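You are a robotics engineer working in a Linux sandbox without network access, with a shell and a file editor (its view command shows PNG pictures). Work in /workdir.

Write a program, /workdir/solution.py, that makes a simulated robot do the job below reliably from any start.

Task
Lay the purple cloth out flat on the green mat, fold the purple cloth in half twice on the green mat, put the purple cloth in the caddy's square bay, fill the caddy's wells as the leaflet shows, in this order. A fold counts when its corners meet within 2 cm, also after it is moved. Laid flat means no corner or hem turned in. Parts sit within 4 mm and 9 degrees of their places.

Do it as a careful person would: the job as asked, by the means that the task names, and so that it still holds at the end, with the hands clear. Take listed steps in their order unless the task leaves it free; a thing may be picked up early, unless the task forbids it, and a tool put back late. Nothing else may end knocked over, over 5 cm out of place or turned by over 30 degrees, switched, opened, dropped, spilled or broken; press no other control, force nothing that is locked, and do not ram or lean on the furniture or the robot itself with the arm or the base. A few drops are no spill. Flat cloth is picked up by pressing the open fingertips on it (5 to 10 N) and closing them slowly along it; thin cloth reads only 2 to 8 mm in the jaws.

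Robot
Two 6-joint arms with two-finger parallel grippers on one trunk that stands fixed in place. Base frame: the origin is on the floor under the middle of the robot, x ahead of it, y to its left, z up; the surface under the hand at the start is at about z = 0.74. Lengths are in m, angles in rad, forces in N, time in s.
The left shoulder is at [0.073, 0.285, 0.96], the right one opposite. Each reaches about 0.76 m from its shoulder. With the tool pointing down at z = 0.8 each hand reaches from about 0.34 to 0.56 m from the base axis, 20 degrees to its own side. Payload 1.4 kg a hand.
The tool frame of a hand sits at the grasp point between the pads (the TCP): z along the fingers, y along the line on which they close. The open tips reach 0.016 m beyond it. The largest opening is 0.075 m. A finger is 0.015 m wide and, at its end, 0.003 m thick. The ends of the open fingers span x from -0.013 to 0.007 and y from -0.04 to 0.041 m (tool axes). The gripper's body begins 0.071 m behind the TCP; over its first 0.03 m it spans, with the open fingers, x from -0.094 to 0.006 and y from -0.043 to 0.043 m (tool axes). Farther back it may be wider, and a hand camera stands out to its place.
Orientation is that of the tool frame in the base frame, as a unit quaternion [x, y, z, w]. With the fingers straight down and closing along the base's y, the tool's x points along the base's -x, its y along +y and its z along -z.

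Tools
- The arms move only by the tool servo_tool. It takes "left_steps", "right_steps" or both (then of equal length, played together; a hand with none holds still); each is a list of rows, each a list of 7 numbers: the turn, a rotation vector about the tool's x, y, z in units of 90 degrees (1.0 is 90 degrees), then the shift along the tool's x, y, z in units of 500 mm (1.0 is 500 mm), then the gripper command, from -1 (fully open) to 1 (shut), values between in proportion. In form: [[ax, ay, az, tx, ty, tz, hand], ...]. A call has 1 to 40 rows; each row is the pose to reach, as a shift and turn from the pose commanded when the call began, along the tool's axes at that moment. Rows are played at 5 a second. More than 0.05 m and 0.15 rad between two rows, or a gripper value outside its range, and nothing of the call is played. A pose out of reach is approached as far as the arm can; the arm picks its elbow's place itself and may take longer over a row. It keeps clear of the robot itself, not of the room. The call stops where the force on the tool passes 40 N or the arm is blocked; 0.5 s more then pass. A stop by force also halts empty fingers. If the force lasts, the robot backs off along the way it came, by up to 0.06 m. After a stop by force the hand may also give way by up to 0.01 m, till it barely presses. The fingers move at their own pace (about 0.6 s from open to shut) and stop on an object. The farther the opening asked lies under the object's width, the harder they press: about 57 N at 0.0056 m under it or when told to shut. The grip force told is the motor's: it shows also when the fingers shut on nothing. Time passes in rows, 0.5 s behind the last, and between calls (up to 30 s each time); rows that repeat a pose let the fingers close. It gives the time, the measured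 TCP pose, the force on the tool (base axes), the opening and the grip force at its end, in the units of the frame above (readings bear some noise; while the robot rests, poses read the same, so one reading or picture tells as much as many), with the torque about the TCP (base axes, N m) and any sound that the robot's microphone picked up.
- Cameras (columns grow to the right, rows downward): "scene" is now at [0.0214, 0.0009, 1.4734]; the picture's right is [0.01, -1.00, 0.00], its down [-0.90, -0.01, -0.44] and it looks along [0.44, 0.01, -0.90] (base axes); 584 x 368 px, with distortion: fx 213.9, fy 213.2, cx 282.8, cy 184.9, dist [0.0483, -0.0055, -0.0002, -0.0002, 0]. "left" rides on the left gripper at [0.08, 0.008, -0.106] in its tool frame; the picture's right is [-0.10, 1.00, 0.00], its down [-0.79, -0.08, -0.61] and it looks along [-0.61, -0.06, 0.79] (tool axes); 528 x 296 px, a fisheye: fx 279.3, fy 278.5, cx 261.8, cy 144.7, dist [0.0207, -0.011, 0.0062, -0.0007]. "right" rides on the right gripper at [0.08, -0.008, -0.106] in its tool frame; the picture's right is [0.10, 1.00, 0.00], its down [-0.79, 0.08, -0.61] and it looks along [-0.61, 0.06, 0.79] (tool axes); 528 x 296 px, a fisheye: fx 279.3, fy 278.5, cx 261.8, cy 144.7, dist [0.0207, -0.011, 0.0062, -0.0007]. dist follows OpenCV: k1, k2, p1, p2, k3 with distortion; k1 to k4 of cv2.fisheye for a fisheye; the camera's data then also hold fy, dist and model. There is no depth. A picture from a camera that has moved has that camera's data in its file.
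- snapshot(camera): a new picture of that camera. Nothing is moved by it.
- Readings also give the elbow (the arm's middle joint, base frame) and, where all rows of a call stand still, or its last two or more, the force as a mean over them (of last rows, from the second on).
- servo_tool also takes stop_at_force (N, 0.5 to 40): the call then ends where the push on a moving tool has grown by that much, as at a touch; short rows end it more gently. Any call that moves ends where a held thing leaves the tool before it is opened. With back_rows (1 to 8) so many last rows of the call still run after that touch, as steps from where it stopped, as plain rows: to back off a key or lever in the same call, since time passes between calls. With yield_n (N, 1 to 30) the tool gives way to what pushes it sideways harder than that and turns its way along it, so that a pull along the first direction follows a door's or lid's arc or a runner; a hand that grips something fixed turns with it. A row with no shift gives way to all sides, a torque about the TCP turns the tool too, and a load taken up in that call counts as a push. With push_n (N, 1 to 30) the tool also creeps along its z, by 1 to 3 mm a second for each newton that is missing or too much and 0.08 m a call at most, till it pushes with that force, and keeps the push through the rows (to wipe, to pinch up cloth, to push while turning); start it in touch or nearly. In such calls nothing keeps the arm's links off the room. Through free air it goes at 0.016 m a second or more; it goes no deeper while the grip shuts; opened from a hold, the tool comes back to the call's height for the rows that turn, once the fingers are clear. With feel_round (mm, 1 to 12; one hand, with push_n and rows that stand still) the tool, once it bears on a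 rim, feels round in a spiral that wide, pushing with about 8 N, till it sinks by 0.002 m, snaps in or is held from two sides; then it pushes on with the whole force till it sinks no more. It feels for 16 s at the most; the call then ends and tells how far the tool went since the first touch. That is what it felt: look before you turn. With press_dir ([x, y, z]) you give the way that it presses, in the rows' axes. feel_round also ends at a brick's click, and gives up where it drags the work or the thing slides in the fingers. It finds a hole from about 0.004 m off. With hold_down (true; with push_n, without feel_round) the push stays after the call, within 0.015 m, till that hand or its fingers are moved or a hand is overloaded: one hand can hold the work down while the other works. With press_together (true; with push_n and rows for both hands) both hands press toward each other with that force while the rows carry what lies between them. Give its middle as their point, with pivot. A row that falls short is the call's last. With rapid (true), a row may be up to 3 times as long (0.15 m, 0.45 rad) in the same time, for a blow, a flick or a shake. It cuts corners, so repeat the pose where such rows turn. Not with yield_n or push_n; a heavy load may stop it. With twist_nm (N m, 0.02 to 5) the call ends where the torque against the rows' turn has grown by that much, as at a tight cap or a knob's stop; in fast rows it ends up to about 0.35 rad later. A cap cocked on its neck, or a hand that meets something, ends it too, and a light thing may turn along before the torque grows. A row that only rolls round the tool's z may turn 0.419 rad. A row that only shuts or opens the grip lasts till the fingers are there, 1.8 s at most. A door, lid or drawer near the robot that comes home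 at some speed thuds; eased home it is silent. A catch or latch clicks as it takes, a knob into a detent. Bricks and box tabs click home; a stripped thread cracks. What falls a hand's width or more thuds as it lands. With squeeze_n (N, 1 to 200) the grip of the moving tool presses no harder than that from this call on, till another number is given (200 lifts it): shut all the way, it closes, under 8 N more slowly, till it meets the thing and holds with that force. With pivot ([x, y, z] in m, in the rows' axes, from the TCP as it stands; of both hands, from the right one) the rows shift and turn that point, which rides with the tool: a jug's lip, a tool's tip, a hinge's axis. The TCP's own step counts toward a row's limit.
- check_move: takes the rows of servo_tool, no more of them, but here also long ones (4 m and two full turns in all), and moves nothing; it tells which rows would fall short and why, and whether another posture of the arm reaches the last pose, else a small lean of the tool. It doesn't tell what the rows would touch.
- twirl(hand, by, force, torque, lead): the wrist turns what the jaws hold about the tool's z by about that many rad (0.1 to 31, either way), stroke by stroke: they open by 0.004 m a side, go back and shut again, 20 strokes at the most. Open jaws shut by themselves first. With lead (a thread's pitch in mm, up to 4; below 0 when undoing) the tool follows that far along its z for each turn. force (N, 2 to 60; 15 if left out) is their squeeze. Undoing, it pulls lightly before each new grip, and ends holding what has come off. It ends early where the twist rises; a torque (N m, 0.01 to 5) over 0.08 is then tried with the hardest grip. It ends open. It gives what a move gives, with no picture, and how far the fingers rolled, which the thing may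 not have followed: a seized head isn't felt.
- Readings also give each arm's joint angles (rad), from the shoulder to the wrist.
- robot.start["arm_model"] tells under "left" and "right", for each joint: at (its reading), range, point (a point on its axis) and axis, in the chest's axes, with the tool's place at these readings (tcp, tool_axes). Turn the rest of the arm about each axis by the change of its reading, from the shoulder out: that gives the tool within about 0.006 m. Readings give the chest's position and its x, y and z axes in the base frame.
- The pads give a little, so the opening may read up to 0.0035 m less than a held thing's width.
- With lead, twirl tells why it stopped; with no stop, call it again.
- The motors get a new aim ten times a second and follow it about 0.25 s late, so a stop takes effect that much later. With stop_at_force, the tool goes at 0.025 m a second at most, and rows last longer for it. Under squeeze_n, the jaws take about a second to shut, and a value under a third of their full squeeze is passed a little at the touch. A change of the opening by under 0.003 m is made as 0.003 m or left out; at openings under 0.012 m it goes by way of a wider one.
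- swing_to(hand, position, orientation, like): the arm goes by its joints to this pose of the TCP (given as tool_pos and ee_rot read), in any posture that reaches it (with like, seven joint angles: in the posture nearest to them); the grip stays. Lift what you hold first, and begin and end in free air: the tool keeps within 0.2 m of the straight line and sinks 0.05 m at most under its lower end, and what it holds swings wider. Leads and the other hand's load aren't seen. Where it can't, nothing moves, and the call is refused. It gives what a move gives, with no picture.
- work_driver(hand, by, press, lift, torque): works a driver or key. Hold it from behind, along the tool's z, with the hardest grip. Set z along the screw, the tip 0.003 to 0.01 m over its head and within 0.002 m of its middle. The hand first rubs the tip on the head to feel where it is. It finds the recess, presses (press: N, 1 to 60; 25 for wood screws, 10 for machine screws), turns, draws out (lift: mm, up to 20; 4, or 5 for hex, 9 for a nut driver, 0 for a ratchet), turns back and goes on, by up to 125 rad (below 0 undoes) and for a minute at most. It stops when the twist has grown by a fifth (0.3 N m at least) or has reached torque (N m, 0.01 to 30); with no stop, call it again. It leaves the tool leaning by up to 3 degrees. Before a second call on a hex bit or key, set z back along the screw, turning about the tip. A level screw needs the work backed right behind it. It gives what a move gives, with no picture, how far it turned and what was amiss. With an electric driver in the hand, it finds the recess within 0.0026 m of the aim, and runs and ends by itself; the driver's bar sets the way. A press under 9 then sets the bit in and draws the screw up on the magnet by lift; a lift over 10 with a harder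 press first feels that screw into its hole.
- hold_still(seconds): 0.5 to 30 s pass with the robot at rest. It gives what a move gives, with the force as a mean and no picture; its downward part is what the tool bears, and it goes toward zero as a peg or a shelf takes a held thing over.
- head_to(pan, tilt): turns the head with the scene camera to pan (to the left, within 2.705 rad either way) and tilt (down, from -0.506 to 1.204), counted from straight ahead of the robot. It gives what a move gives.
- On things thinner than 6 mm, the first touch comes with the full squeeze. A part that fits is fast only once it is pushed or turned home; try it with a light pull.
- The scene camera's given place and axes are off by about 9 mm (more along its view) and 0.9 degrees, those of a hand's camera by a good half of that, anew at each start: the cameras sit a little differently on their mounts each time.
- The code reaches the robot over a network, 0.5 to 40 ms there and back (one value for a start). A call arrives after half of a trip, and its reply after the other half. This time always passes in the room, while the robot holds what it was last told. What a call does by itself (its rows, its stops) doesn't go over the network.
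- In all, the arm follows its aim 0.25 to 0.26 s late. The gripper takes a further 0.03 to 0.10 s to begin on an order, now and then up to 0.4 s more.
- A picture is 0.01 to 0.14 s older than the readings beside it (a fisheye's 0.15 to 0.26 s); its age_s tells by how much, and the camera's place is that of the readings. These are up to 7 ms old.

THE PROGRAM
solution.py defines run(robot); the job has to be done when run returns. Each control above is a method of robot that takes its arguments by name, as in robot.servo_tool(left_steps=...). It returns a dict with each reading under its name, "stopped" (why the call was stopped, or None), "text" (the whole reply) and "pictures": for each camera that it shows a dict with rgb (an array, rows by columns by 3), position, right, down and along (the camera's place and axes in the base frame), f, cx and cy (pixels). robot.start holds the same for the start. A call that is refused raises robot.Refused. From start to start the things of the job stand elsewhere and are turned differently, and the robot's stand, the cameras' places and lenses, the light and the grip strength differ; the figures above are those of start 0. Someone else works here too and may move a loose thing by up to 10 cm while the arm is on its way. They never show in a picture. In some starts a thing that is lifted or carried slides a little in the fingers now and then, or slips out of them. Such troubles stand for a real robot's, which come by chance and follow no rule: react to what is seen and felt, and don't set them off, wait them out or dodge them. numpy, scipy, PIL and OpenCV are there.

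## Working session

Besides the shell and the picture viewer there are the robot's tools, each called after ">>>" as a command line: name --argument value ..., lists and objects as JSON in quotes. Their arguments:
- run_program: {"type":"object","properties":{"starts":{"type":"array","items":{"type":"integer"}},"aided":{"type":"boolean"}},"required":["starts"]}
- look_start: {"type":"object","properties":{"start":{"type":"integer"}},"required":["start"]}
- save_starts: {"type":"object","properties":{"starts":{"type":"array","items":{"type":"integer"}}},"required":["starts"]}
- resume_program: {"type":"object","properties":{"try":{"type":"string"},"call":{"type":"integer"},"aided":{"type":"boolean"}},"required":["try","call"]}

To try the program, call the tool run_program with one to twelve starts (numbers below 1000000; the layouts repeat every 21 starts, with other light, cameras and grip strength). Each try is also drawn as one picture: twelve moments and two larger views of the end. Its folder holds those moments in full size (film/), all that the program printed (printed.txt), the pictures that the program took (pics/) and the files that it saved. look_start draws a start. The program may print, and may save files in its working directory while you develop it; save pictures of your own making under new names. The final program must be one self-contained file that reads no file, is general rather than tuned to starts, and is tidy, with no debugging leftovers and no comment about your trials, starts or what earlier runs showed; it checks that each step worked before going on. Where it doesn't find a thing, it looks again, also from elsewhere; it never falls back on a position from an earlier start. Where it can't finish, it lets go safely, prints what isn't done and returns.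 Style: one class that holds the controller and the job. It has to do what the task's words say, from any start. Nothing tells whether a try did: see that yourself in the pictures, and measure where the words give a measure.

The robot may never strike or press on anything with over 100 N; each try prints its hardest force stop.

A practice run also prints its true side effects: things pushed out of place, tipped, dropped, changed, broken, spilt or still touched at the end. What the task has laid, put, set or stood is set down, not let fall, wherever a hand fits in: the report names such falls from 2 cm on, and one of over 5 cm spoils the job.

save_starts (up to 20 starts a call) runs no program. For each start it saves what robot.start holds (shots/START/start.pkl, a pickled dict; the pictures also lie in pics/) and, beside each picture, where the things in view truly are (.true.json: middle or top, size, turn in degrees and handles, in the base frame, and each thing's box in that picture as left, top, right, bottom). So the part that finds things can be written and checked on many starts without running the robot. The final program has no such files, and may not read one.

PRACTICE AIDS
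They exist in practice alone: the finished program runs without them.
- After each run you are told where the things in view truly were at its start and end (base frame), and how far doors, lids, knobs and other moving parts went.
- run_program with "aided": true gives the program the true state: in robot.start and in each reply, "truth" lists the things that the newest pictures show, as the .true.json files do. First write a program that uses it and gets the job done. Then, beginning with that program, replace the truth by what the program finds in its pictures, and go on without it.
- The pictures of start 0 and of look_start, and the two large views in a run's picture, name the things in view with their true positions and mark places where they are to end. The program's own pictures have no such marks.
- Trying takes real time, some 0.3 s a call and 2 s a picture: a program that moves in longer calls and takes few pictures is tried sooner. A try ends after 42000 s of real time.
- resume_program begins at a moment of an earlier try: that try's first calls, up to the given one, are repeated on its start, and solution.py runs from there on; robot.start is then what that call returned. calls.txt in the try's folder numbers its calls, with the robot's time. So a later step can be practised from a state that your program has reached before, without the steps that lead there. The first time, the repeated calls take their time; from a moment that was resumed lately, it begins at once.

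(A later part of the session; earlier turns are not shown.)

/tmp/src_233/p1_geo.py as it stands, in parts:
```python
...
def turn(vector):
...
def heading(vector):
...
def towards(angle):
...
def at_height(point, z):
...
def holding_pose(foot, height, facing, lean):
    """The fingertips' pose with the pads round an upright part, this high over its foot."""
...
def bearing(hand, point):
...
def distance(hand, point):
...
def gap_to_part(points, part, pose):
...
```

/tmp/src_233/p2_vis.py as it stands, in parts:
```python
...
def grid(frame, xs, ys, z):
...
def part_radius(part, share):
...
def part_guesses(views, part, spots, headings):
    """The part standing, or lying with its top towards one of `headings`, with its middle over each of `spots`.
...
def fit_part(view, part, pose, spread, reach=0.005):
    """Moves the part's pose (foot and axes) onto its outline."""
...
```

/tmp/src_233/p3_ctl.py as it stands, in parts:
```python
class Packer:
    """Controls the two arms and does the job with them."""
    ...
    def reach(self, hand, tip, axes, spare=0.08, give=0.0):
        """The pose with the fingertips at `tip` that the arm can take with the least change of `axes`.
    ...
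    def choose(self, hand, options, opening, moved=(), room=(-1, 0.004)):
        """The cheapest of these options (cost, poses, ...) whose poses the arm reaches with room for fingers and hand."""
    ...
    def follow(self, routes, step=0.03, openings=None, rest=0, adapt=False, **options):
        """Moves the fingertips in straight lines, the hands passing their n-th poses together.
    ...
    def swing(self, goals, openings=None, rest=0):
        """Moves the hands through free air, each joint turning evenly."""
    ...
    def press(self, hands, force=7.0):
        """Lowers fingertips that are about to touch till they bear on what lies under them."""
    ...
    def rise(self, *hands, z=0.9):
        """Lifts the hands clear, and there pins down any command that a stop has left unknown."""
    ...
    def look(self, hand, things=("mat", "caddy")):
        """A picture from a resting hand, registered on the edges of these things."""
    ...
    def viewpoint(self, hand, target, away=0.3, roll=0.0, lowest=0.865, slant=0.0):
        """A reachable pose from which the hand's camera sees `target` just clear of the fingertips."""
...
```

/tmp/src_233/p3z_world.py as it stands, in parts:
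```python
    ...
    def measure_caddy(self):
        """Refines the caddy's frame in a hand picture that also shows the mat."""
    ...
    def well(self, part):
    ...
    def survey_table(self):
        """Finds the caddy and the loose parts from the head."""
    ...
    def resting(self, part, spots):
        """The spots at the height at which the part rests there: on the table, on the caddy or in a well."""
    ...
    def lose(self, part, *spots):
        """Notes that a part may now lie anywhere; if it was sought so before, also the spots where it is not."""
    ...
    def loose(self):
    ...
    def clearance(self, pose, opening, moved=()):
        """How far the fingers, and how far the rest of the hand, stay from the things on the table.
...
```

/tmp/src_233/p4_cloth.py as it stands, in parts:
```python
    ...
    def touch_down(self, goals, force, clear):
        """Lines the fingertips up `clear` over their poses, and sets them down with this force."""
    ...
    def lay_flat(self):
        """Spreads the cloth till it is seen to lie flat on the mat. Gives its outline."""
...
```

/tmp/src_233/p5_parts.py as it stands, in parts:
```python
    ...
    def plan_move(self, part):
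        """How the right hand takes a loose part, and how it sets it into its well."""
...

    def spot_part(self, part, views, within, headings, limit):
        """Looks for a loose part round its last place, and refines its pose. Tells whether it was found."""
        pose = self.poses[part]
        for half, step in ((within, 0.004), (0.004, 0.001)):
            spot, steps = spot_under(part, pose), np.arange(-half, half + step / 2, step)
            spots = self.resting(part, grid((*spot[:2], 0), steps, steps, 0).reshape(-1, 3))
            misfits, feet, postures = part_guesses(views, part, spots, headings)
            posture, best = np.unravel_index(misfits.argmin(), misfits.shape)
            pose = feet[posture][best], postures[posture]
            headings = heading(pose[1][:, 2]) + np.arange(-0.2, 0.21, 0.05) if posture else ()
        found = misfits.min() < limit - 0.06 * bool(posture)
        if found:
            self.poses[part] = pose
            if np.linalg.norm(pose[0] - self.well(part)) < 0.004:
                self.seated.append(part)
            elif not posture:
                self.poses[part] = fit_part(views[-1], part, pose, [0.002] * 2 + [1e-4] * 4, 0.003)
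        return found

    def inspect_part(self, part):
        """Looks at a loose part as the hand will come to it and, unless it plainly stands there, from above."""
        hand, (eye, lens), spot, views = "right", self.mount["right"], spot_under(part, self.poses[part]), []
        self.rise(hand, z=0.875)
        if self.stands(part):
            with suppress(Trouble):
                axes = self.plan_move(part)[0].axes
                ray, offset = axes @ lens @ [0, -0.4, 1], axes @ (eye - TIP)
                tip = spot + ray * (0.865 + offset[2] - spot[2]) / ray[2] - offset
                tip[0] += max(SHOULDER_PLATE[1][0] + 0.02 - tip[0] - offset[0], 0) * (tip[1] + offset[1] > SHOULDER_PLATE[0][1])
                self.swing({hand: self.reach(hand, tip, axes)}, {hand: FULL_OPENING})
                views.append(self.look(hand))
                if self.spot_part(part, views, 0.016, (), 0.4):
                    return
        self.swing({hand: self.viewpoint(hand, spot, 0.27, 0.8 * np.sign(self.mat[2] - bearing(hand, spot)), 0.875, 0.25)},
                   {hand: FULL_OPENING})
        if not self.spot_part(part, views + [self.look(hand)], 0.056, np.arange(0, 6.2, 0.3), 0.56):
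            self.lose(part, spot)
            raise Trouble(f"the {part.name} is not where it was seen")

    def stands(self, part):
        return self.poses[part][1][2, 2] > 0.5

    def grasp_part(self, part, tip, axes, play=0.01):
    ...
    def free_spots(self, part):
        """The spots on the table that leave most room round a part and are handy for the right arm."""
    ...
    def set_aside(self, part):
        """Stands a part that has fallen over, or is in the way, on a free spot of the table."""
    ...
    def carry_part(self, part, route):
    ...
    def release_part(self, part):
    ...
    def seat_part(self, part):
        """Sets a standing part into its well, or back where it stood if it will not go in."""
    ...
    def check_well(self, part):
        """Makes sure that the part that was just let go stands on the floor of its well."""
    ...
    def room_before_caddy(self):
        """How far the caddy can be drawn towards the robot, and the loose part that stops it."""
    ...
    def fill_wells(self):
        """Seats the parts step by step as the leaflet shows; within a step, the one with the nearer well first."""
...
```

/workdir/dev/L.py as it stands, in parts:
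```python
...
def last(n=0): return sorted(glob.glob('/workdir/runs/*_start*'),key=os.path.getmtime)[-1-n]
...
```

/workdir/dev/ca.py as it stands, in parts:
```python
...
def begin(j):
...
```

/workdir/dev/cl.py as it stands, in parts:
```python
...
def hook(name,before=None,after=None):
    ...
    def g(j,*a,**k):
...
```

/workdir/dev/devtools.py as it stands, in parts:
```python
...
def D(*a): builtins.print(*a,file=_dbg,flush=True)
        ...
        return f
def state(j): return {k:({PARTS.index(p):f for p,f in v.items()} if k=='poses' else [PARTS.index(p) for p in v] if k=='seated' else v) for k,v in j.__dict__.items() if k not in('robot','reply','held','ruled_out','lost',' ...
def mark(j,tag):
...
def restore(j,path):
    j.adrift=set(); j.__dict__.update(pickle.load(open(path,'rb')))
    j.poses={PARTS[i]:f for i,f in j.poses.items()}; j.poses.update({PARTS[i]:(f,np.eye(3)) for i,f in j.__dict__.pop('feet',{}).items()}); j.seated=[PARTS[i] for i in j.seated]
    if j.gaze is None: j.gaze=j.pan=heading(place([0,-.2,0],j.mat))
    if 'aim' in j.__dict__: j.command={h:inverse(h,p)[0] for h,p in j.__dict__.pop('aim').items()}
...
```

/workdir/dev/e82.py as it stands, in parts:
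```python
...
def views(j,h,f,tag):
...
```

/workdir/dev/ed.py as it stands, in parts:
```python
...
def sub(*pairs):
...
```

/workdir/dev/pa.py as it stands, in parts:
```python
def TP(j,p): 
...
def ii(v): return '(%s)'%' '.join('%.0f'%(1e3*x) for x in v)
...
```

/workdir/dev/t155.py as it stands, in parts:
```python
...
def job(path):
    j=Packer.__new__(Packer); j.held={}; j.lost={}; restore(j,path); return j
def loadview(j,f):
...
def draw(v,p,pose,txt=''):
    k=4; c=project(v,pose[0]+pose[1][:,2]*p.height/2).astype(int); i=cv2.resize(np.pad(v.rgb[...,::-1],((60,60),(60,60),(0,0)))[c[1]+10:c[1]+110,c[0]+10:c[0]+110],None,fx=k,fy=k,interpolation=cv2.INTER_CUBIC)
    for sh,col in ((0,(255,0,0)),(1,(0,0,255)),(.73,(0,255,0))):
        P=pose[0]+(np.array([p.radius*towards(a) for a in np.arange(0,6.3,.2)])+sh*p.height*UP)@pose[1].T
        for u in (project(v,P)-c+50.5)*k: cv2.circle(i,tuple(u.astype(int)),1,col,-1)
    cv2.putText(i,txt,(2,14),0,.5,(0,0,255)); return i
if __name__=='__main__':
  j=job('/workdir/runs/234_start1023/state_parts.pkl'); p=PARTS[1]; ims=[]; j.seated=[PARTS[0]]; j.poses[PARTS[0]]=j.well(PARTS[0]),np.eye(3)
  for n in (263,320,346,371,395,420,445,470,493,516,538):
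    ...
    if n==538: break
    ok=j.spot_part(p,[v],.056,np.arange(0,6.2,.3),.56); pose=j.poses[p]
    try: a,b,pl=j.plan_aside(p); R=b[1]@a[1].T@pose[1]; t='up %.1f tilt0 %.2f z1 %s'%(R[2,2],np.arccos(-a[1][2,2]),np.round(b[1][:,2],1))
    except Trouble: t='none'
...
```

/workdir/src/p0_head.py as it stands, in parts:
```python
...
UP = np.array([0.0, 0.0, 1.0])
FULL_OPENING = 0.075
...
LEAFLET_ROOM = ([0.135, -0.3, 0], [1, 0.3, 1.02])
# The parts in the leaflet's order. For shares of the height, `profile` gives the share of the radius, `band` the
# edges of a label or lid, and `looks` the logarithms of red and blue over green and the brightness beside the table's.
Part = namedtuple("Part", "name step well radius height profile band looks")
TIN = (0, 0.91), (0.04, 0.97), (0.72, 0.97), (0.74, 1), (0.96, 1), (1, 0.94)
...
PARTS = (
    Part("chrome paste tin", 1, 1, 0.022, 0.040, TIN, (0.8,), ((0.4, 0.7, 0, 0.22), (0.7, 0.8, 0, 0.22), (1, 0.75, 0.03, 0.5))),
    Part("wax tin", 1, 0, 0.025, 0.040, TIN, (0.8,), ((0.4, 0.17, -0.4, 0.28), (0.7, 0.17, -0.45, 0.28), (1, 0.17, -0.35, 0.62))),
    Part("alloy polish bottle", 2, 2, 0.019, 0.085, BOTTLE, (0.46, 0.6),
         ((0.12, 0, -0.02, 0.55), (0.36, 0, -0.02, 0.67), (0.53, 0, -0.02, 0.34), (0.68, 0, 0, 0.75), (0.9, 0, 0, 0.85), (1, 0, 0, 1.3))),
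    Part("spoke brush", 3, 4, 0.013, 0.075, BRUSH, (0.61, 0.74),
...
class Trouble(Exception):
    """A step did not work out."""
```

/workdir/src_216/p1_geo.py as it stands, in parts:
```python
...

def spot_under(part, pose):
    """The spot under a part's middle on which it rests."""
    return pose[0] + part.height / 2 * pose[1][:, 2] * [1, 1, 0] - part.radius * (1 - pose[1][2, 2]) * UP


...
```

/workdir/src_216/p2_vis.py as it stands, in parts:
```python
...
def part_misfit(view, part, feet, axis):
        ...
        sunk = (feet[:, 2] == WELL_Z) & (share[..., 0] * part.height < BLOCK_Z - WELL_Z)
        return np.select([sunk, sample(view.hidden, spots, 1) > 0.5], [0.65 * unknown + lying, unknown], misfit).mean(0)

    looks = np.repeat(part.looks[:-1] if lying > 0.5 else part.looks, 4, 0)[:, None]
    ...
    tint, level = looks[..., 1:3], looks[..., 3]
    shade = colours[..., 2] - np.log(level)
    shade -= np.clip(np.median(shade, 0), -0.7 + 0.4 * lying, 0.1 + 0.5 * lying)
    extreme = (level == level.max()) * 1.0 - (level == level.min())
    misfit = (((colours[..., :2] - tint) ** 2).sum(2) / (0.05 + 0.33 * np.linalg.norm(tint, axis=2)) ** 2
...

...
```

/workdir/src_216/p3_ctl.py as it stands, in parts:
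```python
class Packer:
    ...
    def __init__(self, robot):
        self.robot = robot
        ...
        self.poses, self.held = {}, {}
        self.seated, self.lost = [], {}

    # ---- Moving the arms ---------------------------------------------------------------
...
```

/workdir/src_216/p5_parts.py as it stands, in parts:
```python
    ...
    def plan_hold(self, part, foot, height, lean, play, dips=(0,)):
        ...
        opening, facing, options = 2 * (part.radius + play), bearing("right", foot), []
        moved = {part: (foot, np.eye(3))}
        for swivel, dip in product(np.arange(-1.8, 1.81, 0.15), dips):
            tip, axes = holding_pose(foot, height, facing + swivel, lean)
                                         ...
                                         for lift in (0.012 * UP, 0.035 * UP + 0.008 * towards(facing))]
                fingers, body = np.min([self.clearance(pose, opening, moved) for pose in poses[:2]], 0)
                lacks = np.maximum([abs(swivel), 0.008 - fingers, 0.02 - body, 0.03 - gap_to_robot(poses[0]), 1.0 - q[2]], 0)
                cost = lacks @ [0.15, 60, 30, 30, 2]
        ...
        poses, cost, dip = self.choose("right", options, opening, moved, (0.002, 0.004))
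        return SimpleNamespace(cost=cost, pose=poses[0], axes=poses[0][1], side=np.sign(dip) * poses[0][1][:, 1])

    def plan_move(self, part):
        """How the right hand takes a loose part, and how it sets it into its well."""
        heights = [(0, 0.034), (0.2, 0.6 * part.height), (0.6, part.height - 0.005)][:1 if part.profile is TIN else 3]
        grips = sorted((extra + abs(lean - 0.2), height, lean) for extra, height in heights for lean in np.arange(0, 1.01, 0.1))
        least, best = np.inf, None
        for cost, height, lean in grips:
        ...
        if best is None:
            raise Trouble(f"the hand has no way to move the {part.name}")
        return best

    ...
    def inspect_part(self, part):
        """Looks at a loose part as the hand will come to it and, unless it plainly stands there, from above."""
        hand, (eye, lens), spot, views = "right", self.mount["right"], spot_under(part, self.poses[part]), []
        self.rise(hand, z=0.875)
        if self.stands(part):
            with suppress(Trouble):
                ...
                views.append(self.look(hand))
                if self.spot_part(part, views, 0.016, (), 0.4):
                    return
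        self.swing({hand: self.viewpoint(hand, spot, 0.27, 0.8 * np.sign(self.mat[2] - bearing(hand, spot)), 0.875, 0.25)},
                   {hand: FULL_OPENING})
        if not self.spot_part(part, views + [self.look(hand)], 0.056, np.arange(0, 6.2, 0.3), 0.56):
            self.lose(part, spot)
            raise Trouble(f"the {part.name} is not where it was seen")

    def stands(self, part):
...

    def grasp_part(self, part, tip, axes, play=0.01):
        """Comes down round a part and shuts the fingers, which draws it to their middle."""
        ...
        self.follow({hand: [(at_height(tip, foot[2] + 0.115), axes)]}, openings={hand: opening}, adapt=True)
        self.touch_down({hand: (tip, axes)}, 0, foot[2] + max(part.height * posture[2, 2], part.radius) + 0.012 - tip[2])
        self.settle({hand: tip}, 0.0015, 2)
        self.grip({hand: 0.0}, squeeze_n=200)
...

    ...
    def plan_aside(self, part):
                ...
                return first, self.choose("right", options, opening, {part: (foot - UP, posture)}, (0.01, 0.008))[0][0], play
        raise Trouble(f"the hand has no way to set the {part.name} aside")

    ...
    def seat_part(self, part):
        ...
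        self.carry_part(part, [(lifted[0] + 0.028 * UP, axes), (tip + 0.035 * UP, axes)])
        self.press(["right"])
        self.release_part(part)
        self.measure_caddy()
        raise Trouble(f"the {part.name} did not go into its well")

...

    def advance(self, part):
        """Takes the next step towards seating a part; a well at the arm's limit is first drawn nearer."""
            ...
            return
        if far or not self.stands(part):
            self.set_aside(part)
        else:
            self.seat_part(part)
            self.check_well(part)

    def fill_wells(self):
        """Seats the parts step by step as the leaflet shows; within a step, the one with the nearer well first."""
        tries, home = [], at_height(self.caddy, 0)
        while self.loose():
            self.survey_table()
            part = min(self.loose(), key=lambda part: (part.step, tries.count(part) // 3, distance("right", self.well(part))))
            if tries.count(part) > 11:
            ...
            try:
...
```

View /workdir/view/a.png

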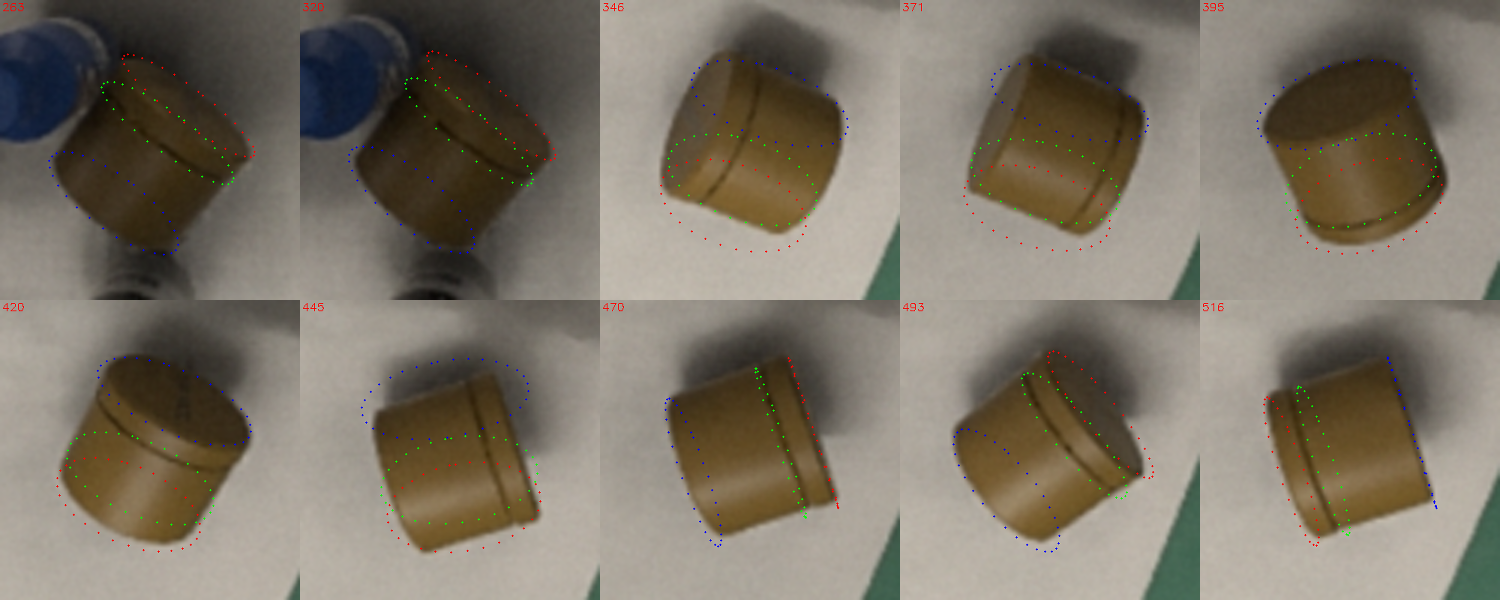

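```bash
cd /workdir && python3 - <<'EOF'
import sys
sys.path.insert(0,'dev')
from ed import *
s=open('src/p5_parts.py').read()
a=s.index('    def spot_part('); b=s.index('    def inspect_part(')
s=s[:a]+'''    def guesses_round(self, part, views, pose, within, step, headings):
        """The misfit and the pose that fit best within a square round `pose`, for the part standing and for each heading."""
        steps = np.arange(-within, within + step / 2, step)
        spots = self.resting(part, grid((*spot_under(part, pose)[:2], 0), steps, steps, 0).reshape(-1, 3))
        return [(row.min(), (feet[row.argmin()], axes)) for row, feet, axes in zip(*part_guesses(views, part, spots, headings))]

    def spot_part(self, part, views, within, headings, limit):
        """Looks for a loose part round its last place, and refines its pose. Tells whether it was found."""
        guesses = []
        for _, pose in self.guesses_round(part, views, self.poses[part], within, 0.004, headings):
            turned = () if upright(pose) else heading(pose[1][:, 2]) + np.arange(-0.12, 0.13, 0.06)
            guesses += self.guesses_round(part, views, pose, 0.004, 0.001, turned)
        misfit, pose = min(guesses, key=lambda guess: guess[0])
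        found = misfit < (limit if upright(pose) else limit - 0.06)
        if found:
            self.poses[part] = pose
            if np.linalg.norm(pose[0] - self.well(part)) < 0.004:
                self.seated.append(part)
            elif upright(pose):
                self.poses[part] = fit_part(views[-1], part, pose, [0.002] * 2 + [1e-4] * 4, 0.003)
        return found

'''+s[b:]
s=s.replace('''    def stands(self, part):
        return self.poses[part][1][2, 2] > 0.5
''','''    def stands(self, part):
        return upright(self.poses[part])
''')
open('src/p5_parts.py','w').write(s)
sub('''def spot_under(part, pose):''','''def upright(pose):
    return pose[1][2, 2] > 0.5


def spot_under(part, pose):''')
s=open('dev/t155.py').read()
s=s.replace("    ok=j.spot_part(","""    G=[]
    for _,q in j.guesses_round(p,[v],j.poses[p],.056,.004,np.arange(0,6.2,.3)): G.append(min(g[0] for g in j.guesses_round(p,[v],q,.004,.001,() if upright(q) else heading(q[1][:,2])+np.arange(-.12,.13,.06))))
    print(*['%.0f'%(100*g) for g in G])
    ok=j.spot_part(""").replace('(.73,(0,255,0))','(.8,(0,255,0))')
open('dev/t155.py','w').write(s)
EOF
time python3 dev/t155.py
```

```text
49 38 30 34 43 51 49 30 22 38 49 48 32 30 34 50 53 44 27 30 46 48
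263 True [ 0.346 -0.235  0.74 ] [-0.5   0.86  0.  ] none
48 40 30 34 46 54 49 30 24 41 48 48 35 31 35 48 51 43 29 32 47 50
320 True [ 0.346 -0.234  0.74 ] [-0.45  0.89  0.  ] none
47 27 34 41 35 32 50 54 48 39 29 30 38 43 42 29 32 49 57 46 30 25
346 True [0.423 0.063 0.74 ] [ 0.98 -0.22  0.  ] up 0.0 tilt0 0.23 z1 [-0.2  0.1 -1. ]
44 27 34 44 40 32 46 50 50 42 26 27 40 44 44 37 37 50 46 42 30 23
371 True [0.399 0.069 0.74 ] [ 0.96 -0.28  0.  ] up 0.0 tilt0 0.00 z1 [-0.  0. -1.]
26 27 15 22 27 36 27 27 26 27 48 34 29 23 26 27 27 27 26 27 27 38
395 True [0.426 0.058 0.74 ] [0.94 0.35 0.  ] up 0.0 tilt0 0.23 z1 [-0.2  0.1 -1. ]
43 25 42 43 43 43 47 47 57 41 15 14 37 43 43 40 40 47 47 43 29 18
420 True [0.395 0.062 0.74 ] [-0.97  0.26  0.  ] up 1.0 tilt0 0.72 z1 [ 0.5  0.6 -0.7]
33 32 30 37 33 48 47 31 28 47 47 39 36 33 41 48 40 53 33 33 47 37
445 True [0.418 0.062 0.74 ] [-0.4   0.92  0.  ] up 0.0 tilt0 0.23 z1 [-0.2  0.1 -1. ]
33 31 30 33 48 48 41 33 28 49 48 37 31 31 45 48 41 53 33 33 45 35
470 True [0.419 0.067 0.74 ] [-0.45  0.89  0.  ] up 0.0 tilt0 0.00 z1 [ 0.  0. -1.]
44 38 35 36 42 44 58 51 35 24 35 43 36 36 37 44 47 60 46 31 31 42
493 True [0.427 0.074 0.74 ] [-0.74  0.68  0.  ] up 0.0 tilt0 0.00 z1 [-0.  0. -1.]
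36 29 27 37 38 47 47 40 33 36 47 36 31 32 41 47 47 45 27 36 46 40
516 True [0.417 0.072 0.74 ] [ 0.43 -0.9   0.  ] up 1.0 tilt0 0.72 z1 [ 0.5  0.6 -0.7]
real	0m40.082s
user	0m38.232s
sys	0m0.107s
```

View /workdir/view/a.png

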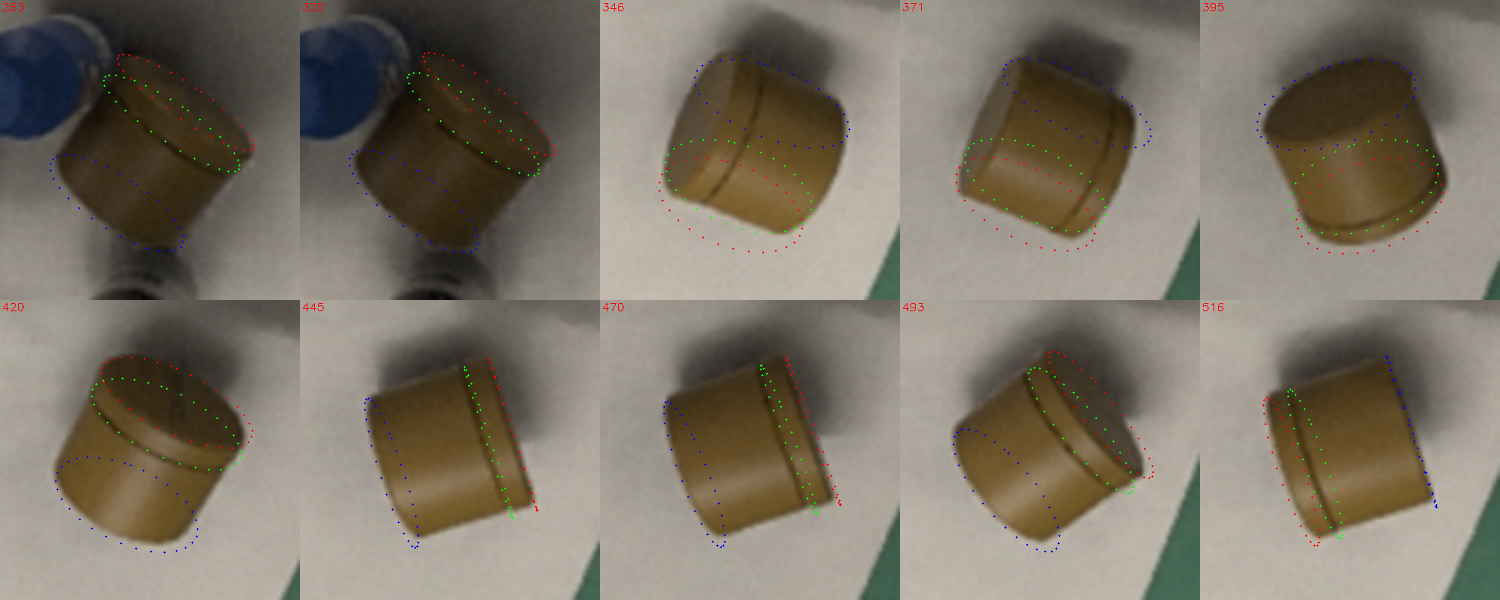

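```bash
cd /workdir && python3 - <<'EOF'
import sys
sys.path.insert(0,'dev')
from ed import *
sub('''    shade = colours[..., 2] - np.log(level)
    shade -= np.clip(np.median(shade, 0), -0.7 + 0.4 * lying, 0.1 + 0.5 * lying)
''','''    # The light comes from above.
    shade = colours[..., 2] - np.log(level) - 0.65 * (np.cos(angle) * front + np.sin(angle) * across)[..., 2]
    shade -= np.clip(np.median(shade, 0), -0.7, 0.1)
''')
EOF
sed -i 's/^    try: a,b,pl=j.plan_aside(p)/    try:\n      if len(sys.argv)<2: raise Trouble\n      a,b,pl=j.plan_aside(p)/' dev/t155.py; python3 dev/t155.py
```

```text
49 44 34 37 48 49 49 26 21 39 51 49 36 34 37 49 52 44 26 29 46 52
263 True [ 0.346 -0.235  0.74 ] [-0.5   0.86  0.  ] none
48 44 34 36 50 53 47 27 23 42 48 48 36 32 37 48 51 39 27 31 48 54
320 True [ 0.346 -0.234  0.74 ] [-0.45  0.89  0.  ] none
47 26 32 38 25 21 35 49 46 38 30 30 38 42 34 19 21 43 49 47 30 24
346 True [0.42  0.064 0.74 ] [-0.44 -0.9   0.  ] none
44 30 34 42 34 25 29 46 41 43 29 30 43 44 44 30 29 43 49 44 33 25
371 True [0.399 0.066 0.74 ] [0.36 0.93 0.  ] none
26 27 12 17 27 27 27 27 26 27 38 34 27 21 26 27 27 26 26 25 38 38
395 True [0.426 0.058 0.74 ] [0.94 0.35 0.  ] none
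43 24 40 43 43 42 43 43 50 40 13 14 37 43 42 36 37 43 47 43 28 17
420 True [0.395 0.062 0.74 ] [-0.95  0.32  0.  ] none
33 32 30 37 33 40 33 21 19 33 44 39 36 32 33 33 40 33 27 33 41 36
445 True [0.418 0.063 0.74 ] [-0.4   0.92  0.  ] none
33 31 30 33 33 41 40 24 20 33 46 36 32 30 33 33 41 33 28 32 41 34
470 True [0.417 0.066 0.74 ] [-0.45  0.89  0.  ] none
44 34 34 34 38 44 47 41 30 19 31 40 37 34 33 39 47 50 44 27 27 37
493 True [0.427 0.074 0.74 ] [-0.74  0.68  0.  ] none
36 30 28 39 39 45 38 29 24 36 45 37 32 33 43 38 46 36 18 29 41 39
516 True [0.416 0.072 0.74 ] [ 0.43 -0.9   0.  ] none
```

```bash
cd /workdir && python3 - <<'EOF'
import sys
sys.path.insert(0,'dev')
from ed import *
sub('''        moved = {part: (foot, np.eye(3))}
        for swivel, dip''','''        moved, shut = {part: (foot, np.eye(3))}, 2 * part_radius(part, height / part.height) - 0.002
        for swivel, dip''',
'''                fingers, body = np.min([self.clearance(pose, opening, moved) for pose in poses[:2]], 0)
''','''                fingers, body = np.min([self.clearance(poses[index], width, moved) for index, width in ((0, opening), (0, shut), (1, shut))], 0)
''',
'''        return SimpleNamespace(cost=cost, pose=poses[0], axes=poses[0][1], side=''','''        return SimpleNamespace(cost=cost, height=height, pose=poses[0], axes=poses[0][1], side=''',
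'''        """How the right hand takes a loose part, and how it sets it into its well."""''',
'''        """How the right hand takes a loose part, and how it sets it into its well; grips that have failed come last."""''',
'''        grips = sorted((extra + abs(lean - 0.2), height, lean) for extra, height in heights for lean in np.arange(0, 1.01, 0.1))
''','''        grips = sorted((extra + abs(lean - 0.2) + self.failed_grips.count((part, height)), height, lean)
                       for extra, height in heights for lean in np.arange(0, 1.01, 0.1))
''',
'''        self.seated, self.lost = [], {}
''','''        self.seated, self.lost, self.failed_grips = [], {}, []
''',
'''        """Looks at a loose part as the hand will come to it and, unless it plainly stands there, from above."""
''','''        """Looks at a loose part as the hand will come to it and, unless it plainly stands there, from other sides."""
''',
'''        self.rise(hand, z=0.875)
        if self.stands(part):''','''        headings = np.arange(0, 6.2, 0.3)
        self.rise(hand, z=0.875)
        if self.stands(part):''',
'''                if self.spot_part(part, views, 0.016, (), 0.4):
                    return
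        self.swing({hand: self.viewpoint(hand, spot, 0.27, 0.8 * np.sign(self.mat[2] - bearing(hand, spot)), 0.875, 0.25)},
                   {hand: FULL_OPENING})
        if not self.spot_part(part, views + [self.look(hand)], 0.056, np.arange(0, 6.2, 0.3), 0.56):
            self.lose(part, spot)
            raise Trouble(f"the {part.name} is not where it was seen")
''','''                if self.spot_part(part, views, 0.016, headings if part in self.lost else (), 0.4) and self.stands(part):
                    return
        for roll in np.sign(self.mat[2] - bearing(hand, spot)) * np.array([0.8, -0.8]):
            self.swing({hand: self.viewpoint(hand, spot, 0.27, roll, 0.875, 0.25)}, {hand: FULL_OPENING})
            views.append(self.look(hand))
            if not self.spot_part(part, views, 0.056, headings, 0.56):
                self.lose(part, spot)
                raise Trouble(f"the {part.name} is not where it was seen")
            if self.stands(part):
                return
''',
'''    def grasp_part(self, part, tip, axes, play=0.01):''','''    def still_there(self, part):
        """Whether the hand, just over a part, sees it where it was."""
        view, pose = self.look("right", ()), self.poses[part]
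        near, wide = (self.guesses_round(part, [view], pose, within, 0.002, ())[0][0] for within in (0.008, 0.04))
        return near < min(0.56, wide + 0.03)

    def grasp_part(self, part, tip, axes, play=0.01):''',
'''        self.touch_down({hand: (tip, axes)}, 0, foot[2] + max(part.height * posture[2, 2], part.radius) + 0.012 - tip[2])
''','''        clear = foot[2] + max(part.height * posture[2, 2], part.radius) + 0.012 - tip[2]
        self.follow({hand: [(tip + clear * UP, axes)]}, 0.012)
        if part not in [*self.lost, *self.seated] and upright((foot, posture)) and not self.still_there(part):
            self.lose(part)
            raise Trouble(f"the {part.name} is no longer under the hand")
        self.touch_down({hand: (tip, axes)}, 0, clear)
''',
'''        self.press(["right"])
        self.release_part(part)
        self.measure_caddy()
''','''        self.press(["right"], 4.0)
        self.release_part(part)
        self.lose(part)
        self.failed_grips.append((part, seating.height))
        self.measure_caddy()
''',
'''            raise Trouble(f"the hand has no way to move the {part.name}")''','''            raise NoRoom(f"the hand has no way to move the {part.name}")''',
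'''        raise Trouble(f"the hand has no way to set the {part.name} aside")''','''        raise NoRoom(f"the hand has no way to set the {part.name} aside")''',
'''    """A step did not work out."""
''','''    """A step did not work out."""


class NoRoom(Trouble):
    """A part is so hemmed in that the hand cannot move it."""
''',
'''        if far or not self.stands(part):
            self.set_aside(part)
        else:
            self.seat_part(part)
            self.check_well(part)
''','''        try:
            if far or not self.stands(part):
                self.set_aside(part)
            else:
                self.seat_part(part)
                self.check_well(part)
        except NoRoom:
            self.clear_round(part)
            raise
''',
'''    def advance(self, part):''','''    def clear_round(self, part):
        """Sets the nearest loose neighbour of a part aside."""
        middle = spot_under(part, self.poses[part]) + 0.02 * UP
        gaps = {other: gap_to_part(middle, other, self.poses[other]) for other in self.loose() if other is not part}
        for other in sorted(gaps, key=gaps.get):
            if gaps[other] < 0.1:
                with suppress(NoRoom):
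                    self.inspect_part(other)
                    self.set_aside(other)
                    return

    def advance(self, part):''')
EOF
sed -i "s/'held','ruled_out'/'held','failed_grips','ruled_out'/" dev/devtools.py; sed -i 's/j.lost={};/j.lost={}; j.failed_grips=[];/' dev/t155.py; grep -n "def match_edges" -A14 src/p2_vis.py; cat > dev/t156.py <<'EOF'
import sys; sys.path.insert(0,'/workdir/dev')
from t155 import *
from multiprocessing import Pool
def one(f):
    j=job(f); out=[f.split('start')[1].split('/')[0]]; out[0]+=' L%d'%(int(out[0])%21)
    for p in sorted(PARTS,key=lambda p:(p.step,distance('right',j.well(p)))):
        ex=distance('right',j.well(p))-(0.62 if p.profile is TIN else .65)
        if ex>.025 and j.seated:
            j.caddy=j.caddy-ex*towards(j.caddy[2]); j.poses.update({q:(j.well(q),np.eye(3)) for q in j.seated}); out.append('SL')
        try:
            t,s=j.plan_move(p); sh=2*part_radius(p,s.height/p.height)-.002
            g=lambda h,ft:1e3*j.clearance(h.pose,sh,{p:(ft,np.eye(3))})[0]
            out.append('%s h%.0f l%.1f %.0f/%.0f'%(p.name[:2],1e3*s.height,np.arccos(-s.axes[2,2]),min(g(t,j.poses[p][0]),30),g(s,j.well(p))))
        except Trouble: out.append(p.name[:2]+' NONE')
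        j.seated.append(p); j.poses[p]=j.well(p),np.eye(3)
    return '|'.join(out)
F={}
for f in sorted(glob.glob('/workdir/runs/*/state_parts.pkl'),key=lambda f:int(f.split('runs/')[1].split('_')[0])):
    if int(f.split('runs/')[1].split('_')[0])>=158: F[int(f.split('start')[1].split('/')[0])%21]=f
for r in Pool(4).map(one,[F[k] for k in sorted(F)]): print(r)
EOF
time OMP_NUM_THREADS=1 OPENBLAS_NUM_THREADS=1 python3 dev/t156.py
```

```text
120:def match_edges(view, edges, reach, pose=None):
121-    """Model points of which the edge was found, with the pixel found and its normal."""
122-    matches = [(np.zeros((0, 3)), np.zeros((0, 2)), np.zeros((0, 2)))]
123-    for kind, points, directions in edges:
124-        if len(points):
125-            pixels, normals = image_normals(view, points, directions, pose)
126-            pixels, found = find_edges(view, pixels, normals, reach, kind)
127-            matches.append((points[found], pixels[found], normals[found]))
128-    return [np.concatenate(column) for column in zip(*matches)]
129-
130-
131-def mat_edges(frame):
132-    corners = np.array([[1, -1, 0], [1, 1, 0], [-1, 1, 0], [-1, -1, 0]]) * MAT_HALF + MAT_Z * UP
133-    return [("mat", *outline(place(corners, frame), 0.012, trim=0.008))]
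134-
504 L0|wa h34 l0.2 27/6|ch h34 l0.2 30/6|al h34 l0.4 30/5|to h34 l0.2 30/6|sp h34 l0.2 30/6|vi h34 l0.4 30/5|sa h48 l0.6 30/13
106 L1|wa h34 l0.2 30/6|ch h34 l0.3 30/5|al h34 l0.5 30/4|to h34 l0.2 30/6|sp h34 l0.4 30/5|vi h54 l0.5 30/11|sa h75 l0.7 30/9
128 L2|wa h34 l0.2 25/6|ch h34 l0.4 30/5|al h51 l0.6 30/21|to h34 l0.2 30/6|sp h34 l0.3 28/5|vi h34 l0.4 30/5|sa h48 l0.6 30/16
108 L3|wa h34 l0.2 30/6|ch h34 l0.4 30/5|al h51 l0.6 30/21|to h34 l0.2 30/6|sp h34 l0.2 30/6|vi h54 l0.4 24/22|sa h48 l0.6 30/14
130 L4|wa h34 l0.2 27/6|ch h34 l0.2 23/6|al h34 l0.2 30/6|to h34 l0.2 30/6|sp h70 l0.0 25/26|vi h54 l0.0 30/23|sa h34 l0.2 30/6
1013 L5|wa h34 l0.3 30/5|ch h34 l0.5 30/4|al h51 l0.7 30/21|to h34 l0.3 20/5|sp h45 l0.5 30/15|vi h54 l0.6 30/10|sa h75 l0.8 30/11
1014 L6|wa h34 l0.2 30/6|ch h34 l0.2 20/6|al h34 l0.3 30/5|to h34 l0.0 23/7|sp h45 l0.2 30/14|vi h54 l0.3 30/9|sa h48 l0.5 30/13
112 L7|wa h34 l0.2 20/6|ch h34 l0.4 28/5|al h51 l0.7 30/21|to h34 l0.2 30/6|sp h34 l0.3 30/5|vi h34 l0.5 30/4|sa h75 l0.7 30/15
134 L8|wa h34 l0.2 30/6|ch h34 l0.2 30/6|al h80 l0.2 30/43|to h34 l0.0 30/7|sp h34 l0.2 30/6|vi h34 l0.2 30/6|sa h34 l0.2 30/6
513 L9|wa h34 l0.6 22/4|ch h34 l0.8 11/4|SL|al h51 l0.8 27/19|to h55 l0.5 9/25|sp h45 l0.6 30/8|vi h54 l0.8 30/12|SL|sa h75 l0.8 30/6
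493 L10|wa h34 l0.2 30/6|ch h34 l0.2 30/6|al h34 l0.4 30/5|to h34 l0.2 9/6|sp h34 l0.2 30/6|vi h34 l0.2 30/6|sa h48 l0.4 30/19
515 L11|wa h34 l0.5 30/4|ch h34 l0.8 18/4|SL|al h80 l0.9 15/43|to h34 l0.5 23/4|sp h45 l0.7 17/3|vi h54 l0.9 30/6|SL|sa h75 l0.9 30/2
117 L12|wa h34 l0.2 28/6|ch h34 l0.2 25/6|al h34 l0.4 30/5|to h34 l0.2 30/6|sp h34 l0.2 20/6|vi h34 l0.4 30/5|sa h48 l0.6 30/11
1021 L13|wa h34 l0.4 30/5|ch h34 l0.6 20/4|al h51 l0.8 30/21|to h34 l0.5 26/4|sp h45 l0.8 30/15|vi h54 l0.9 30/11|SL|sa h75 l0.9 30/3
497 L14|wa h34 l0.2 30/6|ch h34 l0.4 28/5|al h51 l0.6 30/21|to h34 l0.2 30/6|sp h34 l0.3 30/5|vi h54 l0.5 30/18|sa h48 l0.6 30/18
1023 L15|wa h34 l0.2 20/6|ch h34 l0.2 29/6|al h34 l0.4 30/5|to h34 l0.2 20/6|sp h34 l0.2 30/6|vi h34 l0.2 30/6|sa h48 l0.4 30/19
499 L16|wa h34 l0.4 30/5|ch h34 l0.6 18/4|al h51 l0.8 30/20|to h34 l0.5 30/4|sp h34 l0.6 30/4|vi h54 l0.8 30/7|sa h75 l1.0 30/2
500 L17|wa h34 l0.2 30/6|ch h34 l0.2 30/6|al h34 l0.3 26/5|to h34 l0.2 30/6|sp h34 l0.2 21/6|vi h34 l0.2 30/6|sa h48 l0.3 30/19
501 L18|wa h34 l0.2 30/6|ch h34 l0.2 16/6|al h51 l0.4 30/22|to h34 l0.2 21/6|sp h34 l0.2 30/6|vi h34 l0.4 30/5|sa h75 l0.6 30/11
502 L19|wa h34 l0.8 13/4|SL|ch h34 l0.8 30/4|SL|al h51 l0.8 19/18|to h34 l0.5 30/4|sp h45 l0.6 30/10|vi h85 l0.8 26/19|SL|sa h75 l0.8 30/7
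503 L20|wa h34 l0.5 15/4|ch h34 l0.7 20/4|al h51 l0.9 30/20|to h34 l0.6 30/4|sp h45 l0.8 30/8|vi h54 l1.0 30/11|SL|sa h75 l0.9 30/3
real	1m48.017s
user	3m21.123s
sys	0m0.183s
```

```bash
cd /workdir && cat > dev/t157.py <<'EOF'
import sys; sys.path.insert(0,'/workdir/dev')
from t155 import *
from multiprocessing import Pool
def one(a):
    f,sg=a; j=job(f); out=[f.split('start')[1].split('/')[0]]; out[0]+=' L%d'%(int(out[0])%21)
    for p in sorted(PARTS,key=lambda p:(p.step,(sg if p.step==4 else 1)*distance('right',j.well(p)))):
        while True:
            ex=distance('right',j.well(p))-(0.62 if p.profile is TIN else .65)
            if not(ex>.025 and j.seated): break
            room,q=j.room_before_caddy()
            if room>ex-.015: j.caddy=j.caddy-min(room,ex)*towards(j.caddy[2]); j.poses.update({q:(j.well(q),np.eye(3)) for q in j.seated}); out.append('SL%.0f'%(1e3*min(room,ex)))
            else: j.poses[q]=j.free_spots(q)[0],np.eye(3); out.append('AS '+q.name[:2])
        if p.step==4:
          try:
            t,s=j.plan_move(p); sh=2*part_radius(p,s.height/p.height)-.002
            g=lambda h,ft:1e3*j.clearance(h.pose,sh,{p:(ft,np.eye(3))})[0]
            out.append('%s h%.0f l%.1f %.0f/%.0f'%(p.name[:2],1e3*s.height,np.arccos(-s.axes[2,2]),min(g(t,j.poses[p][0]),30),g(s,j.well(p))))
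          except Trouble: out.append(p.name[:2]+' NONE')
        else: out.append(p.name[:2])
        j.seated.append(p); j.poses[p]=j.well(p),np.eye(3)
    return '|'.join(out)
F={}
for f in sorted(glob.glob('/workdir/runs/*/state_parts.pkl'),key=lambda f:int(f.split('runs/')[1].split('_')[0])):
    if int(f.split('runs/')[1].split('_')[0])>=158: F[int(f.split('start')[1].split('/')[0])%21]=f
for r in Pool(4).map(one,[(F[k],sg) for k in (9,11,13,16,19,20) for sg in (1,-1)]+[(F[k],-1) for k in (0,1,2,3,4,5,6,7,8,10,12,14,15,17,18)]): print(r)
EOF
time OMP_NUM_THREADS=1 OPENBLAS_NUM_THREADS=1 python3 dev/t157.py
```

```text
513 L9|wa|ch|AS to|SL48|al|to|sp|vi h54 l0.8 30/12|SL29|sa h75 l0.8 30/6
513 L9|wa|ch|AS to|SL48|al|to|sp|SL29|sa h75 l0.9 30/21|vi h54 l0.7 30/12
515 L11|wa|ch|SL24|al|to|sp|vi h54 l0.9 30/7|SL37|sa h75 l0.9 30/2
515 L11|wa|ch|SL24|al|to|sp|SL37|sa h75 l0.9 30/17|vi h54 l0.8 30/12
1021 L13|wa|ch|al|to|sp|vi h54 l0.9 30/11|SL26|sa h75 l0.9 30/3
1021 L13|wa|ch|al|to|sp|SL26|sa h75 l0.9 30/21|vi h54 l0.8 30/10
499 L16|wa|ch|al|to|sp|vi h54 l0.8 30/7|sa h75 l1.0 30/2
499 L16|wa|ch|al|to|sp|sa h75 l1.0 30/23|vi h54 l0.8 30/7
502 L19|wa|AS vi|AS sp|SL67|ch|SL29|al|to|sp|vi h54 l0.8 30/7|AS sa|SL34|sa h75 l0.8 30/7
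502 L19|wa|AS vi|AS sp|SL67|ch|SL29|al|to|sp|AS sa|SL34|sa h75 l0.9 30/18|vi h54 l0.7 30/8
503 L20|wa|ch|al|to|sp|vi h54 l1.0 30/11|SL44|sa h75 l0.9 30/3
503 L20|wa|ch|al|to|sp|SL44|sa h75 l0.9 30/21|vi h54 l0.8 30/10
504 L0|wa|ch|al|to|sp|sa h48 l0.6 30/14|vi h34 l0.4 30/5
106 L1|wa|ch|al|to|sp|sa h48 l0.7 30/7|vi h54 l0.5 30/11
128 L2|wa|ch|al|to|sp|sa h48 l0.7 30/18|vi h34 l0.4 30/5
108 L3|wa|ch|al|to|sp|sa h48 l0.6 30/18|vi h34 l0.4 30/5
130 L4|wa|ch|al|to|sp|sa h34 l0.2 30/6|vi h54 l0.0 30/8
1013 L5|wa|ch|al|to|sp|sa h75 l0.8 29/24|vi h54 l0.6 30/10
1014 L6|wa|ch|al|to|sp|sa h48 l0.5 19/13|vi h54 l0.3 30/9
112 L7|wa|ch|al|to|sp|sa h48 l0.8 30/18|vi h34 l0.5 30/4
134 L8|wa|ch|al|to|sp|sa h34 l0.2 30/6|vi h34 l0.2 30/6
493 L10|wa|ch|al|to|sp|sa h34 l0.4 30/5|vi h34 l0.2 30/6
117 L12|wa|ch|al|to|sp|sa h48 l0.6 30/12|vi h34 l0.4 30/5
497 L14|wa|ch|al|to|sp|sa h48 l0.7 30/18|vi h54 l0.5 30/18
1023 L15|wa|ch|al|to|sp|sa h34 l0.4 30/5|vi h34 l0.2 30/6
500 L17|wa|ch|al|to|sp|sa h34 l0.3 30/5|vi h34 l0.2 30/6
501 L18|wa|ch|al|to|sp|sa h75 l0.6 30/23|vi h34 l0.4 30/5
real	0m47.991s
user	1m30.061s
sys	0m0.149s
```

```bash
cd /workdir && python3 - <<'EOF'
import sys
sys.path.insert(0,'dev')
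from ed import *
s=open('src/p0_head.py').read()
def block(a,b): return s[s.index('    Part("'+a):s.index('    Part("'+b)]
c,w,sp,to=block('chrome','wax'),block('wax','alloy'),block('spoke','touch'),block('touch','saddle')
s=s.replace(c+w,w+c).replace(sp+to,to+sp)
s=s.replace('''# The parts in the leaflet's order. For shares of the height, `profile` gives the share of the radius, `band` the
# edges of a label or lid, and `looks`''','''# The parts by the leaflet's steps. For shares of the height, `profile` gives the share of the radius, `band` the
# edges of a label or lid, and `looks`''')
open('src/p0_head.py','w').write(s)
sub('''(part.step, tries.count(part) // 3, distance("right", self.well(part))))''','''(part.step, tries.count(part) // 3))''',
'''"""Seats the parts step by step as the leaflet shows; within a step, the one with the nearer well first."""''',
'''"""Seats the parts step by step as the leaflet shows, and slides the caddy back if it was drawn nearer."""''')
s=open('dev/devtools.py').read()
s=s.replace("    j.poses={PARTS[i]:f for i,f in j.poses.items()};","    PARTS=[globals()['PARTS'][i] for i in ((1,0,2,4,3,5,6) if int(path.split('runs/')[1].split('_')[0])<235 else range(7))]\n    j.poses={PARTS[i]:f for i,f in j.poses.items()};")
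open('dev/devtools.py','w').write(s)
EOF
sed -i 's/p=PARTS\[1\]; ims=\[\]; j.seated=\[PARTS\[0\]\]; j.poses\[PARTS\[0\]\]=j.well(PARTS\[0\])/p=PARTS[0]; ims=[]; j.seated=[PARTS[1]]; j.poses[PARTS[1]]=j.well(PARTS[1])/' dev/t155.py
cat > dev/e94.py <<'EOF'
_gr=Packer.guesses_round
def gr(j,*a):
    r=_gr(j,*a)
    if a[4]==.002: D('s%.0f'%(100*r[0][0]))
    return r
Packer.guesses_round=gr
def _pa(j,r,p):
    R=r[1][1]@r[0][1].T@j.poses[p][1]; P,t=TP(j,p); P[2]=.74; D('up%.0f'%R[2,2],ii((spot_under(p,j.poses[p])-P)[:2]))
hook('plan_aside',after=_pa)
hook('set_aside',after=lambda j,r,p: D('tilt',TP(j,p)[1]))
EOF
cat > dev/e95.py <<'EOF'
def tip_over(j,p,rng):
    j.inspect_part(p); foot=j.poses[p][0]; h=max(.026,.5*p.height); opts=[]
    for f,lean in product(np.arange(0,6.28,.2),(.8,-.8,.95,-.95)):
        a=holding_pose(foot,h,f,lean); c=foot+p.height/2*UP
        for s in (1,-1):
            R=turn(s*np.pi/2*a[1][:,1]); b=(foot+(p.radius+.004)*UP+R@(a[0]-c),R@a[1])
            if b[1][2,2]<-.5: opts.append((rng.random(),[a,b]))
    a,b=j.choose('right',opts,2*p.radius+.02,{p:(foot-UP,np.eye(3))},(.003,.005))[0]
    j.swing({'right':j.reach('right',at_height(a[0],.88),a[1])}); j.grasp_part(p,*a); j.carry_part(p,[(at_height(a[0],.9),a[1])])
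    j.swing({'right':j.reach('right',at_height(b[0],.9),b[1])}); j.carry_part(p,[b]); j.release_part(p); j.poses[p]=foot,np.eye(3); j.lose(p); D('TIPPED',p.name[:5],TP(j,p)[1])
def experiment(j):
    begin(j); j.lay_flat(); D('PARTS'); rng=np.random.default_rng(int(1e6*abs(j.mat[0])))
    for p in (PARTS[rng.integers(2)],PARTS[2+rng.integers(5)]):
        try: j.survey_table(); tip_over(j,p,rng)
        except Trouble as e: D('notip',p.name[:5])
    mark(j,'tipped'); j.fill_wells(); D('DONE')
EOF
./mk.sh dev/cl.py dev/pa.py dev/ca.py dev/full.py dev/e60.py dev/e86.py dev/e93.py dev/e94.py dev/e95.py | grep -v "NO ATTR"; sed -n 50,72p src/p0_head.py | cut -c1-80; python3 -c "print([(s,s%21) for s in (735,736,738,739,740,743,744,746,748,751,754,755)])"
```

```text
                  [0.066, -0.1265, 0.018]])
# The hands keep out of the room behind the caddy, where the leaflet leans.
LEAFLET_ROOM = ([0.135, -0.3, 0], [1, 0.3, 1.02])
# The parts by the leaflet's steps. For shares of the height, `profile` gives th
# edges of a label or lid, and `looks` the logarithms of red and blue over green
Part = namedtuple("Part", "name step well radius height profile band looks")
TIN = (0, 0.91), (0.04, 0.97), (0.72, 0.97), (0.74, 1), (0.96, 1), (1, 0.94)
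BOTTLE = (0, 0.9), (0.02, 1), (0.72, 1), (0.82, 0.58), (0.98, 0.58), (1, 0.52)
BRUSH = (0, 0.88), (0.02, 1), (0.6, 1), (0.62, 0.93), (0.74, 0.86), (0.98, 0.98)
PARTS = (
    Part("wax tin", 1, 0, 0.025, 0.040, TIN, (0.8,), ((0.4, 0.17, -0.4, 0.28), (
    Part("chrome paste tin", 1, 1, 0.022, 0.040, TIN, (0.8,), ((0.4, 0.7, 0, 0.2
    Part("alloy polish bottle", 2, 2, 0.019, 0.085, BOTTLE, (0.46, 0.6),
         ((0.12, 0, -0.02, 0.55), (0.36, 0, -0.02, 0.67), (0.53, 0, -0.02, 0.34)
    Part("touch-up paint bottle", 3, 3, 0.011, 0.060, BOTTLE, (0.44, 0.7),
         ((0.15, 0, -0.03, 0.22), (0.56, 0, 0, 0.55), (0.85, 0, 0, 0.2), (1, 0, 
    Part("spoke brush", 3, 4, 0.013, 0.075, BRUSH, (0.61, 0.74),
         ((0.15, 0.22, -0.36, 0.33), (0.48, 0.22, -0.36, 0.36), (0.88, 0.04, -0.
    Part("saddle soap bottle", 4, 6, 0.017, 0.080, BOTTLE, (0.24, 0.41),
         ((0.12, -0.3, -0.22, 0.27), (0.32, -0.05, -0.05, 0.5), (0.52, -0.4, -0.
          (0.9, -0.48, -0.32, 0.3), (1, -0.4, -0.26, 0.52))),
    Part("visor spray bottle", 4, 5, 0.015, 0.090, BOTTLE, (0.24, 0.4),
         ((0.12, -0.22, 0.33, 0.3), (0.32, -0.03, 0.05, 0.55), (0.52, -0.28, 0.4
[(735, 0), (736, 1), (738, 3), (739, 4), (740, 5), (743, 8), (744, 9), (746, 11), (748, 13), (751, 16), (754, 19), (755, 20)]
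```

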